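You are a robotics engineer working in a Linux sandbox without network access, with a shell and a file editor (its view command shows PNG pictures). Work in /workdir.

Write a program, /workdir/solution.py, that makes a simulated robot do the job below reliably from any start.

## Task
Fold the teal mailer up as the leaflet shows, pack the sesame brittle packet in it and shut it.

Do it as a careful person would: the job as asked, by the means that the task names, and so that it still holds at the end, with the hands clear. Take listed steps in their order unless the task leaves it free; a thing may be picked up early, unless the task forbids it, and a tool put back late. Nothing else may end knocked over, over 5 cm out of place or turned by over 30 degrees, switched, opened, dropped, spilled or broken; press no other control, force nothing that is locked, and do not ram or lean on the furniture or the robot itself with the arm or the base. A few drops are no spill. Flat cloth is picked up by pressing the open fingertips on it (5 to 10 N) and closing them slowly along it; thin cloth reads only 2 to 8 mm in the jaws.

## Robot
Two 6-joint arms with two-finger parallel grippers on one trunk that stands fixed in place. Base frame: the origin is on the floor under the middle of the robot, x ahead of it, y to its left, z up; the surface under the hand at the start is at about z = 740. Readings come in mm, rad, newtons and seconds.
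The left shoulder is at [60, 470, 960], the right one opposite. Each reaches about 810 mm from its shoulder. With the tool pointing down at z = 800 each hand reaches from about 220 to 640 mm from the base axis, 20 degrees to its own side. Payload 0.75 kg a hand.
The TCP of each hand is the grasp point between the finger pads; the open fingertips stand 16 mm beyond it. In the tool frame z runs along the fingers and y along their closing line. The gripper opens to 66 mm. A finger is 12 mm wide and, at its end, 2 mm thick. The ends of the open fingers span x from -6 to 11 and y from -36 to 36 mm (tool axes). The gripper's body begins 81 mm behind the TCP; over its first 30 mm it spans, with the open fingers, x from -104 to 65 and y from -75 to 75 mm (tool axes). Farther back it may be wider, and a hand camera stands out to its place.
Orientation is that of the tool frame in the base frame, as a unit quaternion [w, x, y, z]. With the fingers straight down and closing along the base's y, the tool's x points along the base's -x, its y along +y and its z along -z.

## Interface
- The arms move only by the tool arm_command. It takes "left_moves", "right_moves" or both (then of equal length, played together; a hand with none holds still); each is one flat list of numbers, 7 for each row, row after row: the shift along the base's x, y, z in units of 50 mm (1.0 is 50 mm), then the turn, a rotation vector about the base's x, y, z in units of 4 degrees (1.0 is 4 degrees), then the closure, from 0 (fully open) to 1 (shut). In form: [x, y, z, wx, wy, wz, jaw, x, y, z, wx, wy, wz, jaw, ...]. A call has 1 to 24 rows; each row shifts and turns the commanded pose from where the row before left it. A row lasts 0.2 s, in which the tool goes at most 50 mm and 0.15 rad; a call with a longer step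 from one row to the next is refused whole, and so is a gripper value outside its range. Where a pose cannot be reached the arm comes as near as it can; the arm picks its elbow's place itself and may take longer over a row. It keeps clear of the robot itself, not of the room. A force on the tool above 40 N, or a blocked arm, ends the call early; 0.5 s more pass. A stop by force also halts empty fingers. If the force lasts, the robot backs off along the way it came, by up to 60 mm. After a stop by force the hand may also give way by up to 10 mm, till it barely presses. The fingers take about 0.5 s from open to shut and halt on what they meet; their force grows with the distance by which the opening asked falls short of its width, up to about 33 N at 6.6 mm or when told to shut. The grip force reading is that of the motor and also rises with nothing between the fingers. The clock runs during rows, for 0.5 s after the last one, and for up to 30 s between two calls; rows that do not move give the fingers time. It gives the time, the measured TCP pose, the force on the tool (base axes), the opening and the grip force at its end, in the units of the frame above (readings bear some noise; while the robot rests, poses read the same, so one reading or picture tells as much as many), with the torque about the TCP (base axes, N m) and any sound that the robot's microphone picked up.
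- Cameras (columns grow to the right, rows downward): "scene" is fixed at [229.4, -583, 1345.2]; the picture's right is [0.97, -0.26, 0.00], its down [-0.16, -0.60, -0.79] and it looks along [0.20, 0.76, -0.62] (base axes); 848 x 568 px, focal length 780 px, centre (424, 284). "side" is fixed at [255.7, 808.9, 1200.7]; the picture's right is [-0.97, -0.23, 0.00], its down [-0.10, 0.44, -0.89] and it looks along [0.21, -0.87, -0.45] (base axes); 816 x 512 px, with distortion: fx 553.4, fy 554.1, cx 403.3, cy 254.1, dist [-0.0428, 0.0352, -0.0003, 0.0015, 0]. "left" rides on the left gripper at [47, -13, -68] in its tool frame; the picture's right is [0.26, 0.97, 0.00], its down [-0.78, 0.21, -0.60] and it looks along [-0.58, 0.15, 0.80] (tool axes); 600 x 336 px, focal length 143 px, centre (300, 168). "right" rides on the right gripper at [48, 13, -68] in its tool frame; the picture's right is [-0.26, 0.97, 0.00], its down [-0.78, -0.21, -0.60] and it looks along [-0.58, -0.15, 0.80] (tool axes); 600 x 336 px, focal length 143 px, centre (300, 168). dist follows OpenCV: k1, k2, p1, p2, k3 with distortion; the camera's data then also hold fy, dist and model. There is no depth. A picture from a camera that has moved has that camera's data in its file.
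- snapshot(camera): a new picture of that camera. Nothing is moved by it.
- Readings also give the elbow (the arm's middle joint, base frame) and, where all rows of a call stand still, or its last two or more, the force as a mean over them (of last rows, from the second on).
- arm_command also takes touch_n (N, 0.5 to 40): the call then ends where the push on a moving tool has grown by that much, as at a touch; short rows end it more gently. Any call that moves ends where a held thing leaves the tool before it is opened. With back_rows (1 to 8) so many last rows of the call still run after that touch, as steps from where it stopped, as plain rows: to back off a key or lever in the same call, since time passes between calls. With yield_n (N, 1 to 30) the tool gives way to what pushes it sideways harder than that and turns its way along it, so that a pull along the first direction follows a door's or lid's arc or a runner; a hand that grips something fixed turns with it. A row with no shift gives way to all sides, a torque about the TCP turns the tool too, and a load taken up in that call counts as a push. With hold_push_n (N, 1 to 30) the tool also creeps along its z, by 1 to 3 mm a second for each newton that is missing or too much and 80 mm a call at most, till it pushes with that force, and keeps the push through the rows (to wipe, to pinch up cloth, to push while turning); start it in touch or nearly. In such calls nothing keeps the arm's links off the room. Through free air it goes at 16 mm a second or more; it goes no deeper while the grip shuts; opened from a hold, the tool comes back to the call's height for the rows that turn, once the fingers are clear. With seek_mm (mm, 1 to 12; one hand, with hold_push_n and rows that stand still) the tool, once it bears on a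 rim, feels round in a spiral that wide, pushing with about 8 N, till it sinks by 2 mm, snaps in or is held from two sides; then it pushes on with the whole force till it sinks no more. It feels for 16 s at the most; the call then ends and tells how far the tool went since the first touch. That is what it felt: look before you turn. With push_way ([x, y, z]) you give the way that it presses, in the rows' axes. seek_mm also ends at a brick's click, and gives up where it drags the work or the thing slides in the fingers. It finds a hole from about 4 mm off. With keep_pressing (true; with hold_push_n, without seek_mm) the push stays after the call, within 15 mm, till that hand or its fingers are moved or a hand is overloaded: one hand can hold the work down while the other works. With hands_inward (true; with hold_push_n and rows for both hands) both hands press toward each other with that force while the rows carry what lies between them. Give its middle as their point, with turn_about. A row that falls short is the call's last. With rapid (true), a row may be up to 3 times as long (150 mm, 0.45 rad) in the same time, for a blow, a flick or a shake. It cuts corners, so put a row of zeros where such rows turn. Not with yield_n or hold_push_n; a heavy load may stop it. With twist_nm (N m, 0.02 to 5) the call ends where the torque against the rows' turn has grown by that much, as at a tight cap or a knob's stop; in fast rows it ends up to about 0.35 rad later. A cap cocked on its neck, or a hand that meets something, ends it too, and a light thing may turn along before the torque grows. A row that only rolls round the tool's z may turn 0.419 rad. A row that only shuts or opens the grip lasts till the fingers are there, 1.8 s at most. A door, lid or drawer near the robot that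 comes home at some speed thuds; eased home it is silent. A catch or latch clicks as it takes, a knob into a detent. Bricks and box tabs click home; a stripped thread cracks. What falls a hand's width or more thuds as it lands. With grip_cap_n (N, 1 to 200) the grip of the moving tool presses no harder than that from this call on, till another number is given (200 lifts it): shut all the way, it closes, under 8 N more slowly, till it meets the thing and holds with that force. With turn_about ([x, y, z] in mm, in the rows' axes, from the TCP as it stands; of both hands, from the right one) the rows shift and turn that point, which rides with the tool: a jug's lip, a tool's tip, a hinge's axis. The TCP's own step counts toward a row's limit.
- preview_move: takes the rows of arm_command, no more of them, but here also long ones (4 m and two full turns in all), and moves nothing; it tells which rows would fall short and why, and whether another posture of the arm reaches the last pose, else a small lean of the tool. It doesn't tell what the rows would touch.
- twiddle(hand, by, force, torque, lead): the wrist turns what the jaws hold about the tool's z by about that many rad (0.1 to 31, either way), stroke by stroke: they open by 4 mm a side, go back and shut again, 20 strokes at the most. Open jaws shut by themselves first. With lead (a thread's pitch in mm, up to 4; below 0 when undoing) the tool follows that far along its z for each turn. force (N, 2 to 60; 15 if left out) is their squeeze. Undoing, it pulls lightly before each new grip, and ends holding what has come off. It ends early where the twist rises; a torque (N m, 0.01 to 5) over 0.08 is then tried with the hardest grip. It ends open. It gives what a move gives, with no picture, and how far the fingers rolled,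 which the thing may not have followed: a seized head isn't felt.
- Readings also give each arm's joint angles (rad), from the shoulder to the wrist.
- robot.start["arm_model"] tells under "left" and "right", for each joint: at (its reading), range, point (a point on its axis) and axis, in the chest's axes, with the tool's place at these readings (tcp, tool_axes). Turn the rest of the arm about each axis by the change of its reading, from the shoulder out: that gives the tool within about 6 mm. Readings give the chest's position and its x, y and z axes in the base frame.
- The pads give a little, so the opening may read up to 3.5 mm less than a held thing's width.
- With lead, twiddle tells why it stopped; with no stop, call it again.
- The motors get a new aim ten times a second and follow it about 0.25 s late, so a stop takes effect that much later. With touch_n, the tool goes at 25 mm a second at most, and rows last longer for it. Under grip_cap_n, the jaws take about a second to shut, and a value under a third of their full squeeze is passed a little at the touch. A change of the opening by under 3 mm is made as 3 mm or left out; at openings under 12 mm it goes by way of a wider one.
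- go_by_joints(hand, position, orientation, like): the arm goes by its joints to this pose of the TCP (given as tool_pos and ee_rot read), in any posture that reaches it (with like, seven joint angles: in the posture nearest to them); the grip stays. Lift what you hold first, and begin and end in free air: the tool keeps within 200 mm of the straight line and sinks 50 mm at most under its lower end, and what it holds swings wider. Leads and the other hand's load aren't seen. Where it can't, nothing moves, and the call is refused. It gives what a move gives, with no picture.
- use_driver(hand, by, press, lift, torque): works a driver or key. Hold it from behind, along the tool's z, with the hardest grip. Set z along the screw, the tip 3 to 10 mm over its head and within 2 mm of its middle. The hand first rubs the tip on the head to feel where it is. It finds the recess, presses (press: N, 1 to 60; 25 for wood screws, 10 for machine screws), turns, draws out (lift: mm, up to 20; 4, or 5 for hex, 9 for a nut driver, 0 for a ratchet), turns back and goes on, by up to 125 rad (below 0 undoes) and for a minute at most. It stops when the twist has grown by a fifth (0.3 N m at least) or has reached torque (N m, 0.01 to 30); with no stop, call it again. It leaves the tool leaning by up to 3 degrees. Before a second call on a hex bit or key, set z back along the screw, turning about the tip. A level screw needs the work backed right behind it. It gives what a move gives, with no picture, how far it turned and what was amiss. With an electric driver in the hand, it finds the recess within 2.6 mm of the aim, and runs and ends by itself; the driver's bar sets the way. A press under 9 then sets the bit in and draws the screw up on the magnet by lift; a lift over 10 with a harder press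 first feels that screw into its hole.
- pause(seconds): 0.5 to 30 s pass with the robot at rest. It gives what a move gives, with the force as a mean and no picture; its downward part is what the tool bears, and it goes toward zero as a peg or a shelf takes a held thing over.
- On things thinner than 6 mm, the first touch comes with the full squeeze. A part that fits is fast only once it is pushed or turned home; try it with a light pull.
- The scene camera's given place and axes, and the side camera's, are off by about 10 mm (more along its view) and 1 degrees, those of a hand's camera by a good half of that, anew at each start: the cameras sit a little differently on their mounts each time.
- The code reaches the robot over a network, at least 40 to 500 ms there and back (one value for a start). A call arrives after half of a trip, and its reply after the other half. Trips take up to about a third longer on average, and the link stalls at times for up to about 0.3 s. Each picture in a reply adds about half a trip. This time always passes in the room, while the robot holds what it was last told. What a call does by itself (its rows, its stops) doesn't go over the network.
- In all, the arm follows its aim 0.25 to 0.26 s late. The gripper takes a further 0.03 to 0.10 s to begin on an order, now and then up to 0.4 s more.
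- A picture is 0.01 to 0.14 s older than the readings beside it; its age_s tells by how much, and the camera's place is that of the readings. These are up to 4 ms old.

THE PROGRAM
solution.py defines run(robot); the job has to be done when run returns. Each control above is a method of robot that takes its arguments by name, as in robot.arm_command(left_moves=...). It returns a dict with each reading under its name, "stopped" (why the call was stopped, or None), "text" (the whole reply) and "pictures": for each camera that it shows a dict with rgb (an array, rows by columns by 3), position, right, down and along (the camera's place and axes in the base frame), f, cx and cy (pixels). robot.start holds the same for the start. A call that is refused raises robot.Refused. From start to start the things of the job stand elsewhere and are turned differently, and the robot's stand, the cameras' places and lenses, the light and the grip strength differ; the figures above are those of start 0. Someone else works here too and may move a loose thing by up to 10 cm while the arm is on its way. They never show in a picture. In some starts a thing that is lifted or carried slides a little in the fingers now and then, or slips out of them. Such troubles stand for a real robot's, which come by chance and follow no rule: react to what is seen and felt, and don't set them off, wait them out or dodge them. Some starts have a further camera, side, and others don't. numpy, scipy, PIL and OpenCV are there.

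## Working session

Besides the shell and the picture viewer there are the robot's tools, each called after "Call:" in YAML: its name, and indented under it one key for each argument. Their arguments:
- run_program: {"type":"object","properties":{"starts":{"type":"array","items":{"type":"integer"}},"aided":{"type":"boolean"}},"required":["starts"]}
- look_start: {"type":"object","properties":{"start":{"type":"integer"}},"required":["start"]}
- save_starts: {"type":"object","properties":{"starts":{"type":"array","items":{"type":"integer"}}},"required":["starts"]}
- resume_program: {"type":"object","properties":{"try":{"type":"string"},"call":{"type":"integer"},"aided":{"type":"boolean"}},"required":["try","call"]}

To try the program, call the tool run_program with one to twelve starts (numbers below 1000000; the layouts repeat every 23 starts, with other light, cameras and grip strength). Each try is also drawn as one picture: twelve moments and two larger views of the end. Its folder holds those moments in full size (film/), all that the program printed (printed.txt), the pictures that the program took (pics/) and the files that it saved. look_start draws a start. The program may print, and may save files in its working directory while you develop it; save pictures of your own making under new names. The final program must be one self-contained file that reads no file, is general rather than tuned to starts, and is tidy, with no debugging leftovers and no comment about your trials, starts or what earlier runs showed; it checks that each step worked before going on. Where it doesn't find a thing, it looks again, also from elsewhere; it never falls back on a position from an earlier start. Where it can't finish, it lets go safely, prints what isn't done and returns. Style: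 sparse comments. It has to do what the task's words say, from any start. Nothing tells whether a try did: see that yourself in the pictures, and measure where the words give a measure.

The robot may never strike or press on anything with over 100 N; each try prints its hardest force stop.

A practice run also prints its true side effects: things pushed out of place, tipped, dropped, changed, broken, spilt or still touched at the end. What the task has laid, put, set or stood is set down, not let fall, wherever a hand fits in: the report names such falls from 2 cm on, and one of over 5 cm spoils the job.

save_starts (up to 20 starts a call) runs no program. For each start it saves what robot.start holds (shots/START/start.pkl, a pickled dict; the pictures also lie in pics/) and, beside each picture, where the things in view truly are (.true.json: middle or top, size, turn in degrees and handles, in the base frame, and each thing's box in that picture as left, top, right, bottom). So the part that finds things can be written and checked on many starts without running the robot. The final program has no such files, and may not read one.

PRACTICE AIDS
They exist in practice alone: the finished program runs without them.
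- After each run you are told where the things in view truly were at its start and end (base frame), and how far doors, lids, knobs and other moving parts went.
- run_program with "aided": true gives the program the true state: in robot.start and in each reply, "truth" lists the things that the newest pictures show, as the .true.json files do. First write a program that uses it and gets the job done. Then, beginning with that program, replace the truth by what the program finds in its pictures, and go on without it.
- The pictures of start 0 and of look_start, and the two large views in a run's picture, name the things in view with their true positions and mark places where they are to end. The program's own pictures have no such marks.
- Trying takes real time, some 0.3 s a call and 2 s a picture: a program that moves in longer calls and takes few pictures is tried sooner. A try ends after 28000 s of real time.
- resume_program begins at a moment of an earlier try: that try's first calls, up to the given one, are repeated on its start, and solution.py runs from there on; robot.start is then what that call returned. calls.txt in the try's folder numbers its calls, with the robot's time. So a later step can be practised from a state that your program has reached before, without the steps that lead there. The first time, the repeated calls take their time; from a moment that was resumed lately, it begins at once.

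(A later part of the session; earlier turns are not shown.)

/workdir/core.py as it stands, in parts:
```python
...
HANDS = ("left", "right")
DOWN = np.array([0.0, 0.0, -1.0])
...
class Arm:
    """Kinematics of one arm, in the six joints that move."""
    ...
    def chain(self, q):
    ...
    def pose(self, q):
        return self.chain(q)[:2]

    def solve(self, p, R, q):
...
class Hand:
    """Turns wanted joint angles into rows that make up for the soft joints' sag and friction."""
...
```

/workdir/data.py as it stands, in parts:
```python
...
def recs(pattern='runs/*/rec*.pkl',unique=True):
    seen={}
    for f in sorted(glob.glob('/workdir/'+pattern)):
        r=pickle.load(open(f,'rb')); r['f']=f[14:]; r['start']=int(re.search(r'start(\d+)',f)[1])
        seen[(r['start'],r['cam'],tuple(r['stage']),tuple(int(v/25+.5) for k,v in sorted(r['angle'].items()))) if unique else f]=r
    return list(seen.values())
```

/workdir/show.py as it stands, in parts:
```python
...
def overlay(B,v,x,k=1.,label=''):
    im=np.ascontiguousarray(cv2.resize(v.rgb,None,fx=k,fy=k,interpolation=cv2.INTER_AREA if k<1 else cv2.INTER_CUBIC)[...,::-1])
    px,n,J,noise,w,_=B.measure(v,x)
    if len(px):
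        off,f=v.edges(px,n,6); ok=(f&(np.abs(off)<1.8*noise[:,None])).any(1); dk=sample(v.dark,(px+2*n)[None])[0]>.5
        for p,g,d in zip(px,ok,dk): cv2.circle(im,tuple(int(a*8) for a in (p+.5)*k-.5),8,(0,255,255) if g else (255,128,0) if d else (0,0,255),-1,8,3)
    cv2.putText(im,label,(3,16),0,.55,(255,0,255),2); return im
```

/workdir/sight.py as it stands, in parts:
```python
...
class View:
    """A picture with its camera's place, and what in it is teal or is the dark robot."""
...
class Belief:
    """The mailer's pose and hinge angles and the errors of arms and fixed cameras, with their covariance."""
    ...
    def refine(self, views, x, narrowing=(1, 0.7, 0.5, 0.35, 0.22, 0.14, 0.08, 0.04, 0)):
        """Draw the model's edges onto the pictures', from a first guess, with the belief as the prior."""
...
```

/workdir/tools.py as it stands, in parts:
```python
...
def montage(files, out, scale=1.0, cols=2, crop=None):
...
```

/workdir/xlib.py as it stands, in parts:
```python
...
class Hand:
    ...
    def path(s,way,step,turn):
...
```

```bash
cd /workdir; ./lg 130 3 " look | packet seen|dragged|landed|hold  "
```

```text
#### 058_start19
7 inspect   0.85/550 @ 423 -15 4 err 3 -2 0 
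== 12 the front wall creased try 0 cpu 4 [ 186. -261.]
31 inspect   0.85/545 @ 390 47 -17 err 0 0 0 
51 inspect   0.85/566 @ 379 50 -39 err 2 1 0 
65 edge  [ -5.3 259.1   3.1] F [13 13 -4] max 18 19
66 peel lid=18 B=8 T=7 [ -7.7 239.9  82.3] F [ 7 12  0] max 13 19
67 peeled lid=3 B=-1 T=1 [ -4.1 277.2  27. ] F [-12  -5   2] max 12 18
69 under  [ -3.9 257.7   8.1] F [13  7 -4] max 15 18
71 swept lid=18 B=16 T=3 o-=2 F=56 o+=4 tilt 57 [ -4.9  19.8 273.4] F [-12   3  -2] max 13 22
80 inspect lid=6 B=2 F=27 o+=1  0.86/398 @ 368 41 -39 err 1 2 0 
== 80 the front wall up try 0 cpu 6 [ 186. -261.]
94 edge  [ 34.6 -97.4   3.4] F [  0 -10   5] max 18 11
96 front over o-=0 fe-=-11 F=140 fe+=-11 [ 34.5 -25.   33.6] F [  0 -16  10] max 17 18
103 inspect fe-=-1 F=83 fe+=-1 tilt 1  0.84/604 @ 367 42 -39 err 1 1 0 
== 103 the back wall up try 0 cpu 7 
115 under  [-14.3 250.8   3.5] F [11  6 -5] max 13 17
117 back 140 lid=15 B=130 [-14.6 -91.2 119.4] F [-5  2  3] max 6 14
118 back free lid=7 B=63 [-14.7 204.1 167.2] F [-10  -3  -1] max 10 14
119 behind  [-14.8 100.6  38.5] F [2 2 3] max 4 16
120 back 141 B=91 [-22.5  19.7  13.7] F [-10   4   4] max 11 17
121 back 149 B=83 [-23.9  17.    3.4] F [-7  2  6] max 9 17
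122 alone B=76 [-24.   16.2   2.9] F [-8  3  7] max 11 5
124 TROUBLE the mailer is not where it was 
135 doubt ['back', 'lid', 'left back ear', 'right back ear'] B=63 T=1  0.48/251 @ 320 -22 -22 err 1 0 0 !be--31 !B151 !be+-31
135 inspect   0.86/425 @ 319 -21 -22 err 0 1 0 !be+7
== 135 the back wall up try 1 cpu 16 
141 slid F=88 tilt 1 [ 14.4 -55.3  39.4] F [ -1 -18   2] max 3 17
146 inspect B=61 F=83  0.85/412 @ 379 51 -38 err 2 1 0 
157 behind B=66 [-15.5 102.3  37.1] F [2 1 3] max 4 18
158 back 141 B=88 [-23.9  21.4  12.2] F [1 5 4] max 6 19
159 back 149 B=84 [-24.5  18.9   4. ] F [-5  4  6] max 8 18
160 alone B=76 [-24.5  18.8   4. ] F [-8  5 10] max 13 5
162 TROUBLE the mailer is not where it was 
LEFT ['the right front ear in', 'the right back ear in', 'the left front ear in', 'the left back ear in', 'the left side wall lock
END 162 [344.  10. -24.] {'w-': 0, 'be-': 0, 'lid': 7, 'B': 76, 'T': 1, 'o-': 0, 't-': 0, 'i-': 0, 'w+': 0, 'be+': 0, 'fe-': 1, 'F
#### 058_start20
7 inspect   0.86/584 @ 489 102 48 err 4 4 0 
== 12 the packet out of the way try 0 cpu 4 [ 333. -207.]
23 packet down 47.7  [-179.4 -236.8   11.4] F [ 2 -1 13] max 3 12
29 inspect   0.83/605 @ 490 101 47 err 5 3 -1 
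== 29 the front wall creased try 0 cpu 5 [ 333. -207.]
48 inspect   0.84/518 @ 458 36 19 err 4 -1 -1 
68 inspect   0.84/534 @ 438 34 -19 err 4 -1 -1 
86 inspect   0.84/605 @ 417 48 -37 err 4 0 -1 
99 edge  [ -6.8 259.9   3.4] F [13 15 -3] max 19 18
100 peel lid=18 B=8 T=7 [ -8.7 241.4  81.3] F [ 8 14  0] max 15 20
101 peeled lid=4 B=-1 T=1 [ -4.9 275.8  26.6] F [-15  -6   2] max 16 17
103 under  [ -4.  256.1   7.2] F [14  8 -5] max 16 18
105 swept lid=15 B=12 F=62 o+=3 tilt 62 [ -7.4  18.3 271.9] F [-14   2  -4] max 14 20
114 inspect lid=5 B=-0 F=29 o+=1  0.86/431 @ 410 36 -36 err 4 0 0 
== 114 the front wall up try 0 cpu 8 
128 edge  [ 36.6 -94.4   5.9] F [-1 -9  4] max 17 10
130 front over fe-=-10 F=140 fe+=-10 [ 36.4 -22.3  36.5] F [ -2 -17  10] max 16 19
137 inspect fe-=-1 F=83 fe+=-1  0.81/570 @ 407 38 -37 err 3 0 -1 
== 137 the back wall up try 0 cpu 9 
150 under  [-13.9 251.3   3.9] F [14  8 -6] max 17 22
152 back 140 lid=16 B=131 T=3 [-16.  -88.9 117.3] F [-11   4   2] max 11 20
153 back free lid=7 B=63 [-15.1 202.8 168.4] F [-10  -3   1] max 10 20
154 behind B=66 [-16.1 100.4  39.2] F [2 2 2] max 3 19
155 back 141 be-=-6 B=141 be+=-7 [-17.7  22.7  31.4] F [-20   8  24] max 32 18
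156 back 149 be-=-18 B=146 be+=-18 [-17.5  20.4  28.7] F [-17  11  29] max 35 18
157 alone be-=-31 B=150 be+=-31 [-15.6  15.   26.7] F [-9  4 24] max 26 6
162 lid back be-=-72 lid=-69 B=161 T=-5 be+=-72 F=73 [ 34.2   2.  155.3] F [ -2 -17   0] max 17 17
165 lid free be-=-76 lid=-37 T=-2 be+=-76 [-18.3  16.9  18.4] F [-1  2 16] max 16 14
169 TROUBLE the mailer is not where it was 
180 doubt ['back', 'lid', 'left back ear', 'right back ear'] be-=-44 B=93 be+=-44  0.55/447 @ 376 -13 -14 err 3 -1 -1 !be--57 !lid
180 inspect   0.89/598 @ 376 -13 -14 err 3 -1 -1 
== 180 the right front ear in try 0 cpu 20 
186 slid B=91 F=90 tilt 1 [ 13.6 -67.   34.8] F [10 -6  5] max 4 12
191 inspect F=83  0.82/525 @ 389 42 -89 err 4 0 -1 
197 clamped F=97 tilt 9 [-36.3 -59.   35.6] F [ 0 -2 12] max 12 7
199 TROUBLE the mailer is not where it was  tilt 14
LEFT ['the right front ear in', 'the right back ear in', 'the left front ear in', 'the left back ear in', 'the left side wall lock
END 199 [380.  44. -88.] {'w-': 0, 'be-': -44, 'lid': -36, 'B': 90, 'T': 0, 'o-': 1, 't-': 0, 'i-': 0, 'w+': 0, 'be+': -44, 'fe-':
#### 058_start5
7 inspect   0.81/568 @ 327 260 -130 err 0 1 1 
== 12 the packet out of the way try 0 cpu 4 [ 186. -111.]
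22 packet down 47.6  [148.8 386.8  14.1] F [14 -2  9] max 1 16
28 inspect   0.79/528 @ 329 258 -130 err 2 -1 1 
== 28 the front wall creased try 0 cpu 9 [ 186. -111.]
47 inspect   0.84/519 @ 373 133 -122 err -1 1 1 
65 inspect   0.86/552 @ 365 110 -74 err -2 1 0 
83 inspect   0.81/535 @ 380 79 -32 err 0 1 0 
103 inspect   0.83/572 @ 379 79 -39 err 0 1 0 
117 edge  [ -6.5 259.2   2.2] F [13 15 -4] max 20 19
118 peel B=7 lid=19 T=7 [ -8.8 240.3  80.8] F [ 9 15  1] max 17 20
119 peeled B=-0 lid=6 T=1 [ -5.  273.2  25.1] F [-11  -6   3] max 13 19
121 under  [ -3.7 252.9   6.1] F [13  8 -5] max 15 19
123 swept o+=4 o-=3 B=16 lid=23 F=55 tilt 55 [ -7.   19.6 270.7] F [-11   2  -3] max 11 22
132 inspect o+=1 B=2 lid=8 F=26  0.84/498 @ 370 69 -39 err 0 1 0 
== 132 the front wall up try 0 cpu 12 
139 hold o-=1 [-11.8 -12.9   3.8] F [ 4  1 19] max 19 8
146 edge  [ 33.  -99.2   3.8] F [  0 -13   8] max 21 15
148 front over fe-=-8 fe+=-8 F=139 [ 33.8 -27.5  32.8] F [  1 -16  10] max 19 18
155 inspect fe-=-1 fe+=-1 F=82 tilt 1  0.81/548 @ 368 71 -39 err -1 1 0 
== 155 the back wall up try 0 cpu 13 
167 under  [-13.4 250.3   3.8] F [11  6 -6] max 14 19
169 back 140 B=127 lid=19 T=3 [-17.  -91.2 118.9] F [-11   4   2] max 12 16
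170 back free B=61 lid=9 [-13.9 202.6 166.2] F [-12  -3   0] max 12 17
171 behind B=64 [-15.5  98.5  37.4] F [2 2 3] max 4 16
172 back 141 be+=-6 B=140 be-=-4 [-16.2  20.2  29.3] F [-1  9 17] max 19 16
173 back 149 be+=-14 B=144 be-=-14 [-16.3  17.9  26.9] F [-4  8 25] max 26 16
174 alone be+=-27 B=148 be-=-27 [-15.8  15.9  25. ] F [-4  5 23] max 23 5
179 lid back be+=-62 B=158 lid=-66 F=79 be-=-62 T=-4 [ 34.    2.  156.4] F [  1 -17   0] max 16 16
182 lid free be+=-74 B=161 lid=-36 be-=-74 T=-2 [-17.8  15.8  17.1] F [ 3  3 14] max 14 14
190 back rest be+=-43 B=94 lid=-34 be-=-43 [-14.1 228.7 176.9] F [-1 -1 -5] max 5 18
197 inspect   0.84/506 @ 363 69 -35 err -1 1 1 
== 197 the right front ear in try 0 cpu 15 
203 slid B=90 F=90 [ 12.4 -66.3  37. ] F [16 -9  3] max 4 18
208 inspect F=82  0.81/590 @ 376 119 -89 err -1 1 1 
214 clamped F=87 [-34.5 -59.3  35.5] F [ 2  3 18] max 17 9
220 ear over fe+=157 [ 53.1 -30.7  25.3] F [15 -8  2] max 17 16
222 ear free fe+=91 [129.2 -21.6 110.1] F [-10   8  -4] max 17 13
226 inspect   0.84/412 @ 373 120 -89 err -1 1 0 
== 226 the right back ear in try 0 cpu 16 
233 ear over be+=148 B=86 [48.6 29.5 25.3] F [ 15 -10   3] max 17 18
235 ear free be+=85 [128.5 -23.4 108.5] F [-11   7  -4] max 16 13
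239 inspect   0.88/471 @ 373 120 -89 err -1 1 0 
== 239 the left front ear in try 0 cpu 16 
246 clamped F=88 [ 34.3 -59.6  36.7] F [-7  4 14] max 7 16
252 ear over fe-=153 [-54.6 -27.9  23.6] F [-6 -5  3] max 8 15
254 ear free fe-=89 [-130.5  -18.8  108.9] F [ 5  7 -4] max 9 14
258 inspect   0.85/431 @ 369 119 -88 err -1 1 1 
== 258 the left back ear in try 0 cpu 17 
265 ear over be-=154 [-49.8  34.8  25.7] F [-7 -6  3] max 9 15
267 ear free B=84 be-=89 [-129.2  -19.3  110. ] F [ 6  6 -4] max 9 16
271 inspect   0.87/480 @ 369 118 -89 err 0 1 0 
== 271 the left side wall locked try 0 cpu 18 
277 seated B=93 be-=92 [-81.9   9.8  31. ] F [ 4  7 10] max 13 14
287 edge  [-197.5   -7.7    0.9] F [-11  -7  12] max 17 16
288 side 68 t-=21 o-=23 i-=15 [-159.8   -7.4   53.7] F [-5 -2 -5] max 7 16
289 side released t-=7 o-=7 i-=3 [-208.7   -7.6   31.1] F [1 3 4] max 5 16
291 under  [-182.    -7.2    2.3] F [-3 -6  5] max 8 16
292 side 45 t-=16 o-=39 i-=10 [-143.8   -7.2   60.3] F [-3 -1 -6] max 6 16
293 side 85 t-=12 o-=80 i-=6 [-93.8  -8.   88.6] F [-7 -7 -1] max 9 15
294 top 150 t-=59 o-=90 i-=15 [-49.2  -8.4  70.1] F [-8 -5  4] max 9 16
295 side free t-=28 o-=47 i-=4 [-150.7   -9.6   65.5] F [1 3 4] max 5 16
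300 doubt ['left top', 'left inner']   0.83/453 @ 368 117 -88 err 0 0 1 !t-23 !i-10
300 inspect   0.83/453 @ 368 117 -88 err 0 0 1 !t-23 !i-10
== 300 the left side wall locked try 1 cpu 23 
307 slid B=90 F=88 tilt 1 [ 15.9 -59.7  37.2] F [ 16 -10   2] max 3 18
312 inspect F=82  0.82/523 @ 384 120 -90 err 0 0 0 !i-10
318 clamped F=88 [ 34.3 -59.6  37.1] F [-4  1 14] max 4 14
320 roll 163 t-=74 o-=90 i-=13 [-80.   -7.7  50.3] F [1 4 6] max 6 15
321 roll 166 t-=78 i-=10 [-64.9  -8.2  52.5] F [-10  -7   6] max 13 15
322 roll 220 t-=99 i-=40 [-69.7  -6.4  22.9] F [-8 -5  7] max 11 15
323 roll 255 i-=58 [-74.   -4.6  18.8] F [-13  -9   9] max 18 16
324 pinched 8.4 t-=70 i-=110 F=90 tilt 2 [-83.1  -8.6  22.9] F [  9   9 -14] max 18 16
326 capped 8.8  [-83.7  -9.4  21.2] F [6 6 8] max 11 16
  > 327 ['heard: click, click']
327 wiped 9.4 t-=82 i-=99 [-83.7 -11.7  10.6] F [ 7  5 15] max 16 15
328 side done  [-89.7 -20.1 100.6] F [-1  0 -6] max 6 16
332 inspect   0.82/436 @ 378 120 -89 err 0 0 0 
== 332 the right side wall locked try 0 cpu 25 
339 clamped  tilt 1 [-35.5 -52.3  36.7] F [ 3  4 14] max 15 6
347 edge  tilt 1 [196.2  -7.9   2. ] F [ 18 -11   8] max 16 22
348 side 68 i+=15 t+=28 o+=18 tilt 1 [158.1  -7.7  51.5] F [14 -7  2] max 16 15
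349 side released i+=3 t+=10 o+=5 tilt 1 [206.5  -7.9  32.6] F [-9  8 -4] max 16 12
351 under  tilt 1 [181.3  -7.4   3. ] F [ 8 -8  3] max 15 12
352 side 45 i+=10 t+=22 o+=37 tilt 1 [142.2  -6.   61.9] F [12 -9  2] max 16 14
353 side 85 be+=88 i+=7 t+=17 o+=78 tilt 1 [93.3 -8.1 89.7] F [ 16 -11   0] max 16 19
354 top 150 i+=15 t+=59 o+=90 [ 48.4 -10.   71.3] F [16 -9  3] max 14 18
355 side free be+=85 i+=4 t+=28 o+=47 [150.5  -7.1  66.7] F [-12  10  -3] max 16 15
360 doubt ['right top', 'right inner']   0.84/342 @ 380 121 -88 err -1 -1 0 !i+9 !t+23
360 inspect   0.84/342 @ 380 121 -88 err -1 -1 0 !i+9 !t+23
== 360 the right side wall locked try 1 cpu 30 
362 roll 163 be+=90 i+=13 t+=82 o+=90 [80.  -6.9 47. ] F [-3  2  5] max 15 6
363 roll 166 i+=10 [65.  -7.6 50.7] F [ 19 -10   6] max 16 22
  > 364 ['stopped in row 9 (right hand): the held thing left the tool; the commanded pose is now the measured one']
365 roll 220 i+=40 t+=99 [68.9 -3.9 23.9] F [ 7 -3  0] max 6 7
366 roll 255 i+=61 tilt 2 [73.8 -0.2 25.7] F [22 -9 -1] max 10 24
367 pinched 8.8 i+=109 t+=71 tilt 4 [80.8 -3.1 32.5] F [-10   7 -11] max 11 16
369 capped 8.8 i+=107 t+=73 tilt 3 [82.7 -7.6 28. ] F [-4  1  5] max 6 6
  > 370 ['heard: click, click']
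370 wiped 9.1 i+=100 t+=81 [82.4 -5.9 22.9] F [-13   8  16] max 5 22
371 side done i+=97 [ 83.6 -15.6 112.8] F [-8  6 -4] max 7 11
375 inspect   0.84/317 @ 379 121 -89 err 0 -1 0 
== 375 the left lid wing folded try 0 cpu 30 
382 slid  [ 13.  -46.6  61.3] F [-12   7  -5] max 7 14
387 inspect   0.79/369 @ 377 27 -91 err 0 0 1 
393 clamped  [-35.1 -53.5  34.9] F [ 4  4 17] max 17 7
400 lid pinched  [ 31.1  70.5 163.2] F [0 1 2] max 17 2
408 TROUBLE the right hand found nothing to press on w+=-2
419 inspect i-=97  0.76/416 @ 386 29 -87 err 0 0 0 !t+75
== 419 the left lid wing folded try 1 cpu 31 
425 clamped lid=-36 [-36.6 -51.1  34.1] F [ 5  3 17] max 18 7
425 TROUBLE the right arm cannot reach [530.   4. 970.] 
LEFT ['the left lid wing folded', 'the right lid wing folded', 'the tuck flap folded', 'the packet inside', 'the lid shut']
END 425 [390.  30. -87.] {'be+': 90, 'i+': 97, 'w+': -1, 't+': 82, 'o+': 90, 'fe-': 90, 't-': 82, 'o-': 90, 'i-': 97, 'B': 89, 'li
```

```bash
cd /workdir && cat > tmp/l2.py <<'E'
import pickle,glob,sys,numpy as np
sys.path.insert(0,'/workdir')
from core import *
np.set_printoptions(precision=0,suppress=True,linewidth=200)
d=glob.glob(f'runs/{sys.argv[1]}')[0]; L=pickle.load(open(d+'/lags.pkl','rb')); st=pickle.load(open('shots/5/start.pkl','rb')); A={h:Arm(st,h) for h in HANDS}
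for l in L:
    if any(int(a)<=l['call']<=int(b) for a,b in zip(sys.argv[2::2],sys.argv[3::2])):
        a=A[l['hand']]; print(l['call'],l['hand'][0],l['by'][:9],'lag',1000*(l['q']-l['m']),'s',l['sense'].astype(int),'b',1000*l['bias'],'dp',a.pose(l['q'])[0]-a.pose(l['m'])[0],'F',l['F'])
E
python3 tmp/l2.py 058_start5 201 204 338 339 362 395; cat show.py tools.py | head -50
```

```text
202 r pinch_fro lag [ -5.   5. -18.  -5.  15.   7.] s [ 1  1  1  1 -1 -1] b [ 2. -2. 12. -1. -8. -1.] dp [ 4. -1.  2.] F [0. 1. 5.]
203 r carry lag [ -3.   7. -13.  -5.   1.   9.] s [ 1  1 -1 -1  1  1] b [ 2. -2. 12. -1. -8. -1.] dp [3. 1. 0.] F [ -9. -16.   3.]
204 r unclamp lag [-1.  0. -6. -3.  3.  6.] s [-1 -1  1  1 -1 -1] b [ 2. -2. 12. -1. -8. -1.] dp [1. 0. 2.] F [ 8. 14. -2.]
338 l pinch_fro lag [  3.  -0.   2.   5.   4. -10.] s [-1  1 -1  1 -1 -1] b [  3.  -6.   0. -13.  -2.  11.] dp [-2. -1. -0.] F [-4.  4.  4.]
339 l hold_wall lag [-4.  0. -1.  3.  8. -1.] s [ 0  1  1 -1 -1 -1] b [  3.  -6.   0. -13.  -2.  11.] dp [0. 0. 0.] F [ 4. -3. 14.]
362 r lock_side lag [ -1. -12.   3.   4.  -4. -10.] s [-1  1  1  1 -1 -1] b [ 1.  4. -4. -4. -3.  2.] dp [1. 1. 6.] F [2. 3. 5.]
363 r lock_side lag [-3. -9.  1.  9. -7. -9.] s [ 1  1 -1 -1  1  1] b [ 1.  4. -4. -4. -3.  2.] dp [2. 2. 5.] F [ -9. -20.   6.]
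365 l move lag [-1.  3. -8.  1.  9. -2.] s [ 0  1  1 -1 -1 -1] b [  3.  -6.   0. -13.  -2.  11.] dp [ 1. -2.  1.] F [-2. -0.  6.]
365 r move lag [  1.  -1.   1.   9.   0. -10.] s [ 1  1 -1 -1  1  1] b [ 1.  4. -4. -4. -3.  2.] dp [-2.  1.  0.] F [-3. -7.  0.]
365 r lock_side lag [  1.  -1.   1.   9.   0. -10.] s [ 1  1 -1 -1  1  1] b [ 1.  4. -4. -4. -3.  2.] dp [-2.  1.  0.] F [-3. -7.  0.]
366 r lock_side lag [ 4. 20. -5.  7. 14. -6.] s [ 1  1 -1 -1  1 -1] b [ 1.  4. -4. -4. -3.  2.] dp [ -5.  -3. -11.] F [ -8. -23.  -1.]
367 r lock_side lag [ 4.  2.  7. -1.  0. 11.] s [-1 -1  1  1  1 -1] b [ 1.  4. -4. -4. -3.  2.] dp [-3. -1. -3.] F [  7.  10. -11.]
368 r close_sid lag [ -1.   2. -16. -13.   4.   5.] s [ 0  1  1  1  1 -1] b [ 1.  4. -4. -4. -3.  2.] dp [4. 2. 4.] F [-0.  1.  2.]
369 r lock_side lag [ -1.   1. -14. -12.   1.   0.] s [ 0  1  1  1  1 -1] b [ 1.  4. -4. -4. -3.  2.] dp [4. 2. 4.] F [1. 4. 5.]
370 r lock_side lag [  1.  13. -17.   8.  19.  -3.] s [ 1  1  1 -1 -1  1] b [ 1.  4. -4. -4. -3.  2.] dp [-2. -0. -3.] F [ 8. 13. 16.]
371 r lock_side lag [ 2.  4. 32. -2. -7.  2.] s [ 1 -1  1  1  1 -1] b [ 1.  4. -4. -4. -3.  2.] dp [ -4.  -6. -13.] F [ 6.  8. -4.]
376 l unclamp lag [ -5.  19.   8.  12.   5. -16.] s [-1 -1  1 -1  1  1] b [  3.  -6.   0. -13.  -2.  11.] dp [-3.  2. -8.] F [ 6. -6. -4.]
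377 r carry lag [-10. -17.  88.  54. -59. -49.] s [-1  1 -1  1 -1  1] b [ 1.  4. -4. -4. -3.  2.] dp [ -6.  -5. -16.] F [-5. -9.  1.]
379 r enter lag [ -9.  -4.  68.  45. -60. -46.] s [-1  1  1  1 -1 -1] b [ 1.  4. -4. -4. -3.  2.] dp [ -3.  -4. -17.] F [2. 4. 4.]
381 r pinch_fro lag [ -1.  10.  22.  25. -24. -22.] s [-1  1  1  1 -1 -1] b [ -7.   1.  20.  20. -20. -20.] dp [ -4.  -1. -12.] F [-3. -4.  4.]
382 r carry lag [ -3.  13.  20.  48. -26. -58.] s [-1 -1  1  1 -1 -1] b [ -7.   1.  20.  20. -20. -20.] dp [ -5.  -1. -11.] F [ 7. 12. -5.]
383 r unclamp lag [-12.   7.  33.  52. -28. -63.] s [-1 -1  1  1  1 -1] b [ -7.   1.  20.  20. -20. -20.] dp [ -3.  -4. -11.] F [ 5. 10. -4.]
388 l clamp lag [ 4.  6. -8.  6.  6.  3.] s [ 1  1 -1 -1 -1  1] b [-1.  9.  6. -4.  1. -1.] dp [-2. -3. -0.] F [-7.  8.  0.]
390 l enter lag [ 2.  3. -4.  0. -5.  7.] s [-1  1  1  1 -1 -1] b [-1.  9.  6. -4.  1. -1.] dp [ 1. -2. -0.] F [ 2. -3.  4.]
392 l pinch_fro lag [ 0. -5. -0. -5.  8.  7.] s [ 1  1  1  1 -1 -1] b [-1. 11.  4. -4. -3.  5.] dp [-1. -0.  2.] F [1. 1. 6.]
393 l hold_wall lag [-2.  1. -3. -1.  6.  4.] s [ 0  1  1 -1  1 -1] b [-1. 11.  4. -4. -3.  5.] dp [ 0. -0.  0.] F [ 4. -4. 17.]
394 r hold_by_l lag [  3. -52. 121.  27. -60. -38.] s [-1  1 -1  1  1 -1] b [-17.   7.  20.  20. -20. -20.] dp [-9.  1. -6.] F [-18. -13.  -5.]
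import numpy as np,cv2
from sight import *
def overlay(B,v,x,k=1.,label=''):
    im=np.ascontiguousarray(cv2.resize(v.rgb,None,fx=k,fy=k,interpolation=cv2.INTER_AREA if k<1 else cv2.INTER_CUBIC)[...,::-1])
    px,n,J,noise,w,_=B.measure(v,x)
    if len(px):
        off,f=v.edges(px,n,6); ok=(f&(np.abs(off)<1.8*noise[:,None])).any(1); dk=sample(v.dark,(px+2*n)[None])[0]>.5
        for p,g,d in zip(px,ok,dk): cv2.circle(im,tuple(int(a*8) for a in (p+.5)*k-.5),8,(0,255,255) if g else (255,128,0) if d else (0,0,255),-1,8,3)
    cv2.putText(im,label,(3,16),0,.55,(255,0,255),2); return im
import cv2, numpy as np, json, glob, os, sys
def montage(files, out, scale=1.0, cols=2, crop=None):
    ims=[]
    for f in files:
        im=cv2.imread(f) if isinstance(f,str) else f
        if crop: im=im[crop[1]:crop[3],crop[0]:crop[2]]
        im=cv2.resize(im,None,fx=scale,fy=scale,interpolation=cv2.INTER_CUBIC if scale>1 else cv2.INTER_AREA)
        if isinstance(f,str): cv2.putText(im,os.path.basename(f)[:-4],(3,14),0,0.5,(0,255,255),1)
        ims.append(im)
    h=max(i.shape[0] for i in ims); w=max(i.shape[1] for i in ims)
    rows=(len(ims)+cols-1)//cols
    M=np.zeros((rows*h,cols*w,3),np.uint8)
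    for k,i in enumerate(ims): M[k//cols*h:k//cols*h+i.shape[0],k%cols*w:k%cols*w+i.shape[1]]=i
    cv2.imwrite(out,M)
if __name__=='__main__':
    import argparse
    p=argparse.ArgumentParser(); p.add_argument('files',nargs='+'); p.add_argument('-s',type=float,default=1); p.add_argument('-c',type=int,default=2); p.add_argument('-x',default=None); p.add_argument('-o',default='/workdir/tmp/m.png')
    a=p.parse_args(); montage(a.files,a.o,a.s,a.c,[int(v) for v in a.x.split(',')] if a.x else None)
```

```bash
cd /workdir && cat > tmp/l3.py <<'E'
import pickle,glob,sys,numpy as np
sys.path.insert(0,'/workdir')
from core import *
np.set_printoptions(precision=1,suppress=True,linewidth=200)
st=pickle.load(open('shots/5/start.pkl','rb')); A={h:Arm(st,h) for h in HANDS}
out=[]
for d in sorted(glob.glob('runs/05[78]*')):
    L=pickle.load(open(d+'/lags.pkl','rb'))
    for l in L:
        if l['call']<364 and np.abs(l['push']).max()<0.1 and np.abs(l['q']-l['m']).max()<0.04 and l['by'] in('enter','home','leave','work','survey','drag','hold','find_edge','seek_packet','park_packet','take_packet','pinch_front','unclamp','tuck_ear','fold_ear','slip_under','raise_back','crease_front','clamp','carry'):
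            l['d']=d[5:]; out.append(l)
print(len(out))
def dp(l,e): a=A[l['hand']]; return a.pose(l['q'])[0]-a.pose(l['q']-e)[0]
for name,f in (('with',lambda l:l['q']-l['m']),('half',lambda l:l['q']-l['m']+l['bias']/2),('none',lambda l:l['q']-l['m']+l['bias'])):
    E=np.array([f(l) for l in out]); D=np.array([dp(l,e) for l,e in zip(out,E)]); print(name,1000*np.sqrt((E**2).mean(0)),np.sqrt((D**2).mean(0)),D.mean(0),np.percentile(np.linalg.norm(D,axis=1),[50,90,98]))
# regress residual on features
for j in range(6):
    X=[];y=[]
    for l in out:
        p,R,ax,pt=A[l['hand']].chain(l['q']); reach=np.hypot(*(pt[4]-pt[1])[:2])/500
        g=[np.cross(P-pt[j],DOWN)@ax[j]/500 for P in (pt[2],pt[4],p)]
        X.append([1,l['sense'][j],l['sense'][j]*(l['run'][j]<.02),l['sense'][j]*g[2],g[0]*(j==1),g[1]*(j<3),g[2]]); y.append(1000*(l['q']-l['m']+l['bias'])[j])
    X=np.array(X);y=np.array(y); c=np.linalg.solve(X.T@X+.01*np.eye(7),X.T@y); r=y-X@c
    key=np.array([l['d'].split('_')[1]+l['hand'] for l in out]); r2=r.copy()
    for k in set(key):
        m=key==k; Z=X[m][:,:2]; r2[m]-=Z@np.linalg.lstsq(Z,r[m],rcond=None)[0]
    print(j,c,y.std().round(1),r.std().round(1),r2.std().round(1))
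E
python3 tmp/l3.py
```

```text
331
with [3.1 3.9 6.5 7.1 5.2 7.9] [1.5 1.4 1.4] [0.1 0.1 0.1] [2.  3.8 5.5]
half [2.6 3.5 5.7 6.1 4.6 6.7] [1.3 1.1 1.2] [-0.   0.1 -0.2] [1.6 3.1 4.7]
none [2.4 3.6 5.7 6.1 5.  6.5] [1.2 1.  1.2] [-0.1  0.1 -0.4] [1.7 3.  4.2]
0 [ 0.6 -0.1 -1.3  0.   0.   0.   0. ] 2.3 2.0 2.0
1 [ -7.1  -4.6  -1.7   5.3 -14.1  19.6  -4.7] 3.6 3.2 3.0
2 [ 2.6 -0.2 -2.8  1.4  0.  -3.1 -0.9] 5.6 5.4 5.2
3 [ -2.8  -2.1  -0.1 -11.    0.    0.  -24.2] 5.9 5.5 5.4
4 [ -0.9   0.3  -0.7   4.6   0.    0.  -20. ] 4.8 4.5 4.4
5 [-1.2 -1.1 -0.5  0.8  0.   0.  -2.7] 6.5 6.4 6.2
```

```bash
cd /workdir && ls runs/058_start20/pics | tr '\n' ' ' | tail -c 400; grep -n "^16[0-9]" runs/058_start20/log.txt | cut -c1-150; cat > rec.py <<'E'
"""rec.py RUN CALL... : refit recorded looks, draw overlays to tmp/m.png"""
import sys,glob,pickle,json,os; sys.path.insert(0,'/workdir')
from show import *; from tools import montage; from PIL import Image
np.set_printoptions(precision=1,suppress=True,linewidth=200)
def load(run,call):
    d=glob.glob(f'/workdir/runs/{run}')[0]; R=pickle.load(open(d+'/recs.pkl','rb')); r=[r for r in R if r['call']==call][0]
    st=pickle.load(open('/workdir/shots/5/start.pkl','rb')); hands=[Hand(st,h) for h in HANDS]; B=Belief(hands); B.x,B.cov=r['x'].copy(),r['cov'].copy()
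    for h in hands: h.mount=r['mounts'][h.name]
    k=sum(len(q['cams']) for q in R if q['call']<call); F=sorted(f for f in glob.glob(d+'/pics/*.png') if not os.path.basename(f).startswith('000')); V=[]
    for c,f in zip(r['cams'],F[k:]):
        assert c in f,(c,f); j=json.load(open(f[:-3]+'json')); j['rgb']=np.array(Image.open(f).convert('RGB')); v=View(c,j); v.joints=r['joints'].get(c); V.append(v)
    return B,V,r
if __name__=='__main__':
    ims=[]
    for call in map(int,sys.argv[2:]):
        B,V,r=load(sys.argv[1],call); fit=B.refine(V,B.x); print(call,r['stage'][-3:],'prior',B.x[:7],'fit',fit.x[:7],round(fit.share,2),'true',r['pose'],[round(r['angle'].get(k,0)) for k in('front','back','lid','tuck')])
        ims+=[overlay(B,v,fit.x,600/v.rgb.shape[1],f'{call} {v.name}') for v in V]
    montage(ims,'/workdir/tmp/m.png',1,2)
E
cat runs/058_start20/pics/$(ls runs/058_start20/pics | grep json | tail -1) | head -c 600; python3 rec.py 058_start20 167 169
```

```text
t.png 196_right.json 196_right.png 205_scene.json 205_scene.png 206_right.json 206_right.png 207_left.json 207_left.png 208_side.json 208_side.png 210_right.json 210_right.png 213_right.json 213_right.png 217_scene.json 217_scene.png 218_right.json 218_right.png 219_left.json 219_left.png 220_side.json 220_side.png 222_left.json 222_left.png 224_left.json 224_left.png 228_right.json 228_right.png 64:161 look be-=-56 lid=0 B=156 be+=-56 F=76 r 0.63/143 @ 407 34 -36 err 6 2 -1 !be--31 !lid5 !be+-48 !F82
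65:162 lid back be-=-72 lid=-69 B=161 T=-5 be+=-72 F=73 [ 34.2   2.  155.3] F [ -2 -17   0] max 17 17
66:165 lid free be-=-76 lid=-37 T=-2 be+=-76 [-18.3  16.9  18.4] F [-1  2 16] max 16 14
67:167 look  r 0.58/128 @ 408 37 -33 err 4 1 -1 !be--58 !lid-31 !F82
68:169 look  r 0.47/77 @ 409 40 -34 err 5 4 -2 !be--58 !lid-31 !F82
69:169 TROUBLE the mailer is not where it was 
{"position": [311.5, -86.3, 939.8], "right": [0.9926, -0.1142, 0.0397], "down": [-0.1208, -0.9449, 0.3041], "along": [0.0027, -0.3066, -0.9518], "f": 143.0, "cx": 300.0, "cy": 168.0, "age_s": 0.121}167 ['hold', 'enter', 'look'] prior [407.5  33.7 -36.1  82.4 155.  -32.    0.8] fit [407.7  37.3 -33.2  82.3 157.9 -31.2   0.8] 0.56 true [404.  36. -32.] [73, 162, -37, -2]
169 ['hold', 'enter', 'look'] prior [407.7  37.2 -33.2  82.3 157.8 -31.1   0.8] fit [409.2  39.6 -33.6  82.4 158.1 -31.    0.8] 0.47 true [404.  36. -32.] [73, 162, -37, -2]
```

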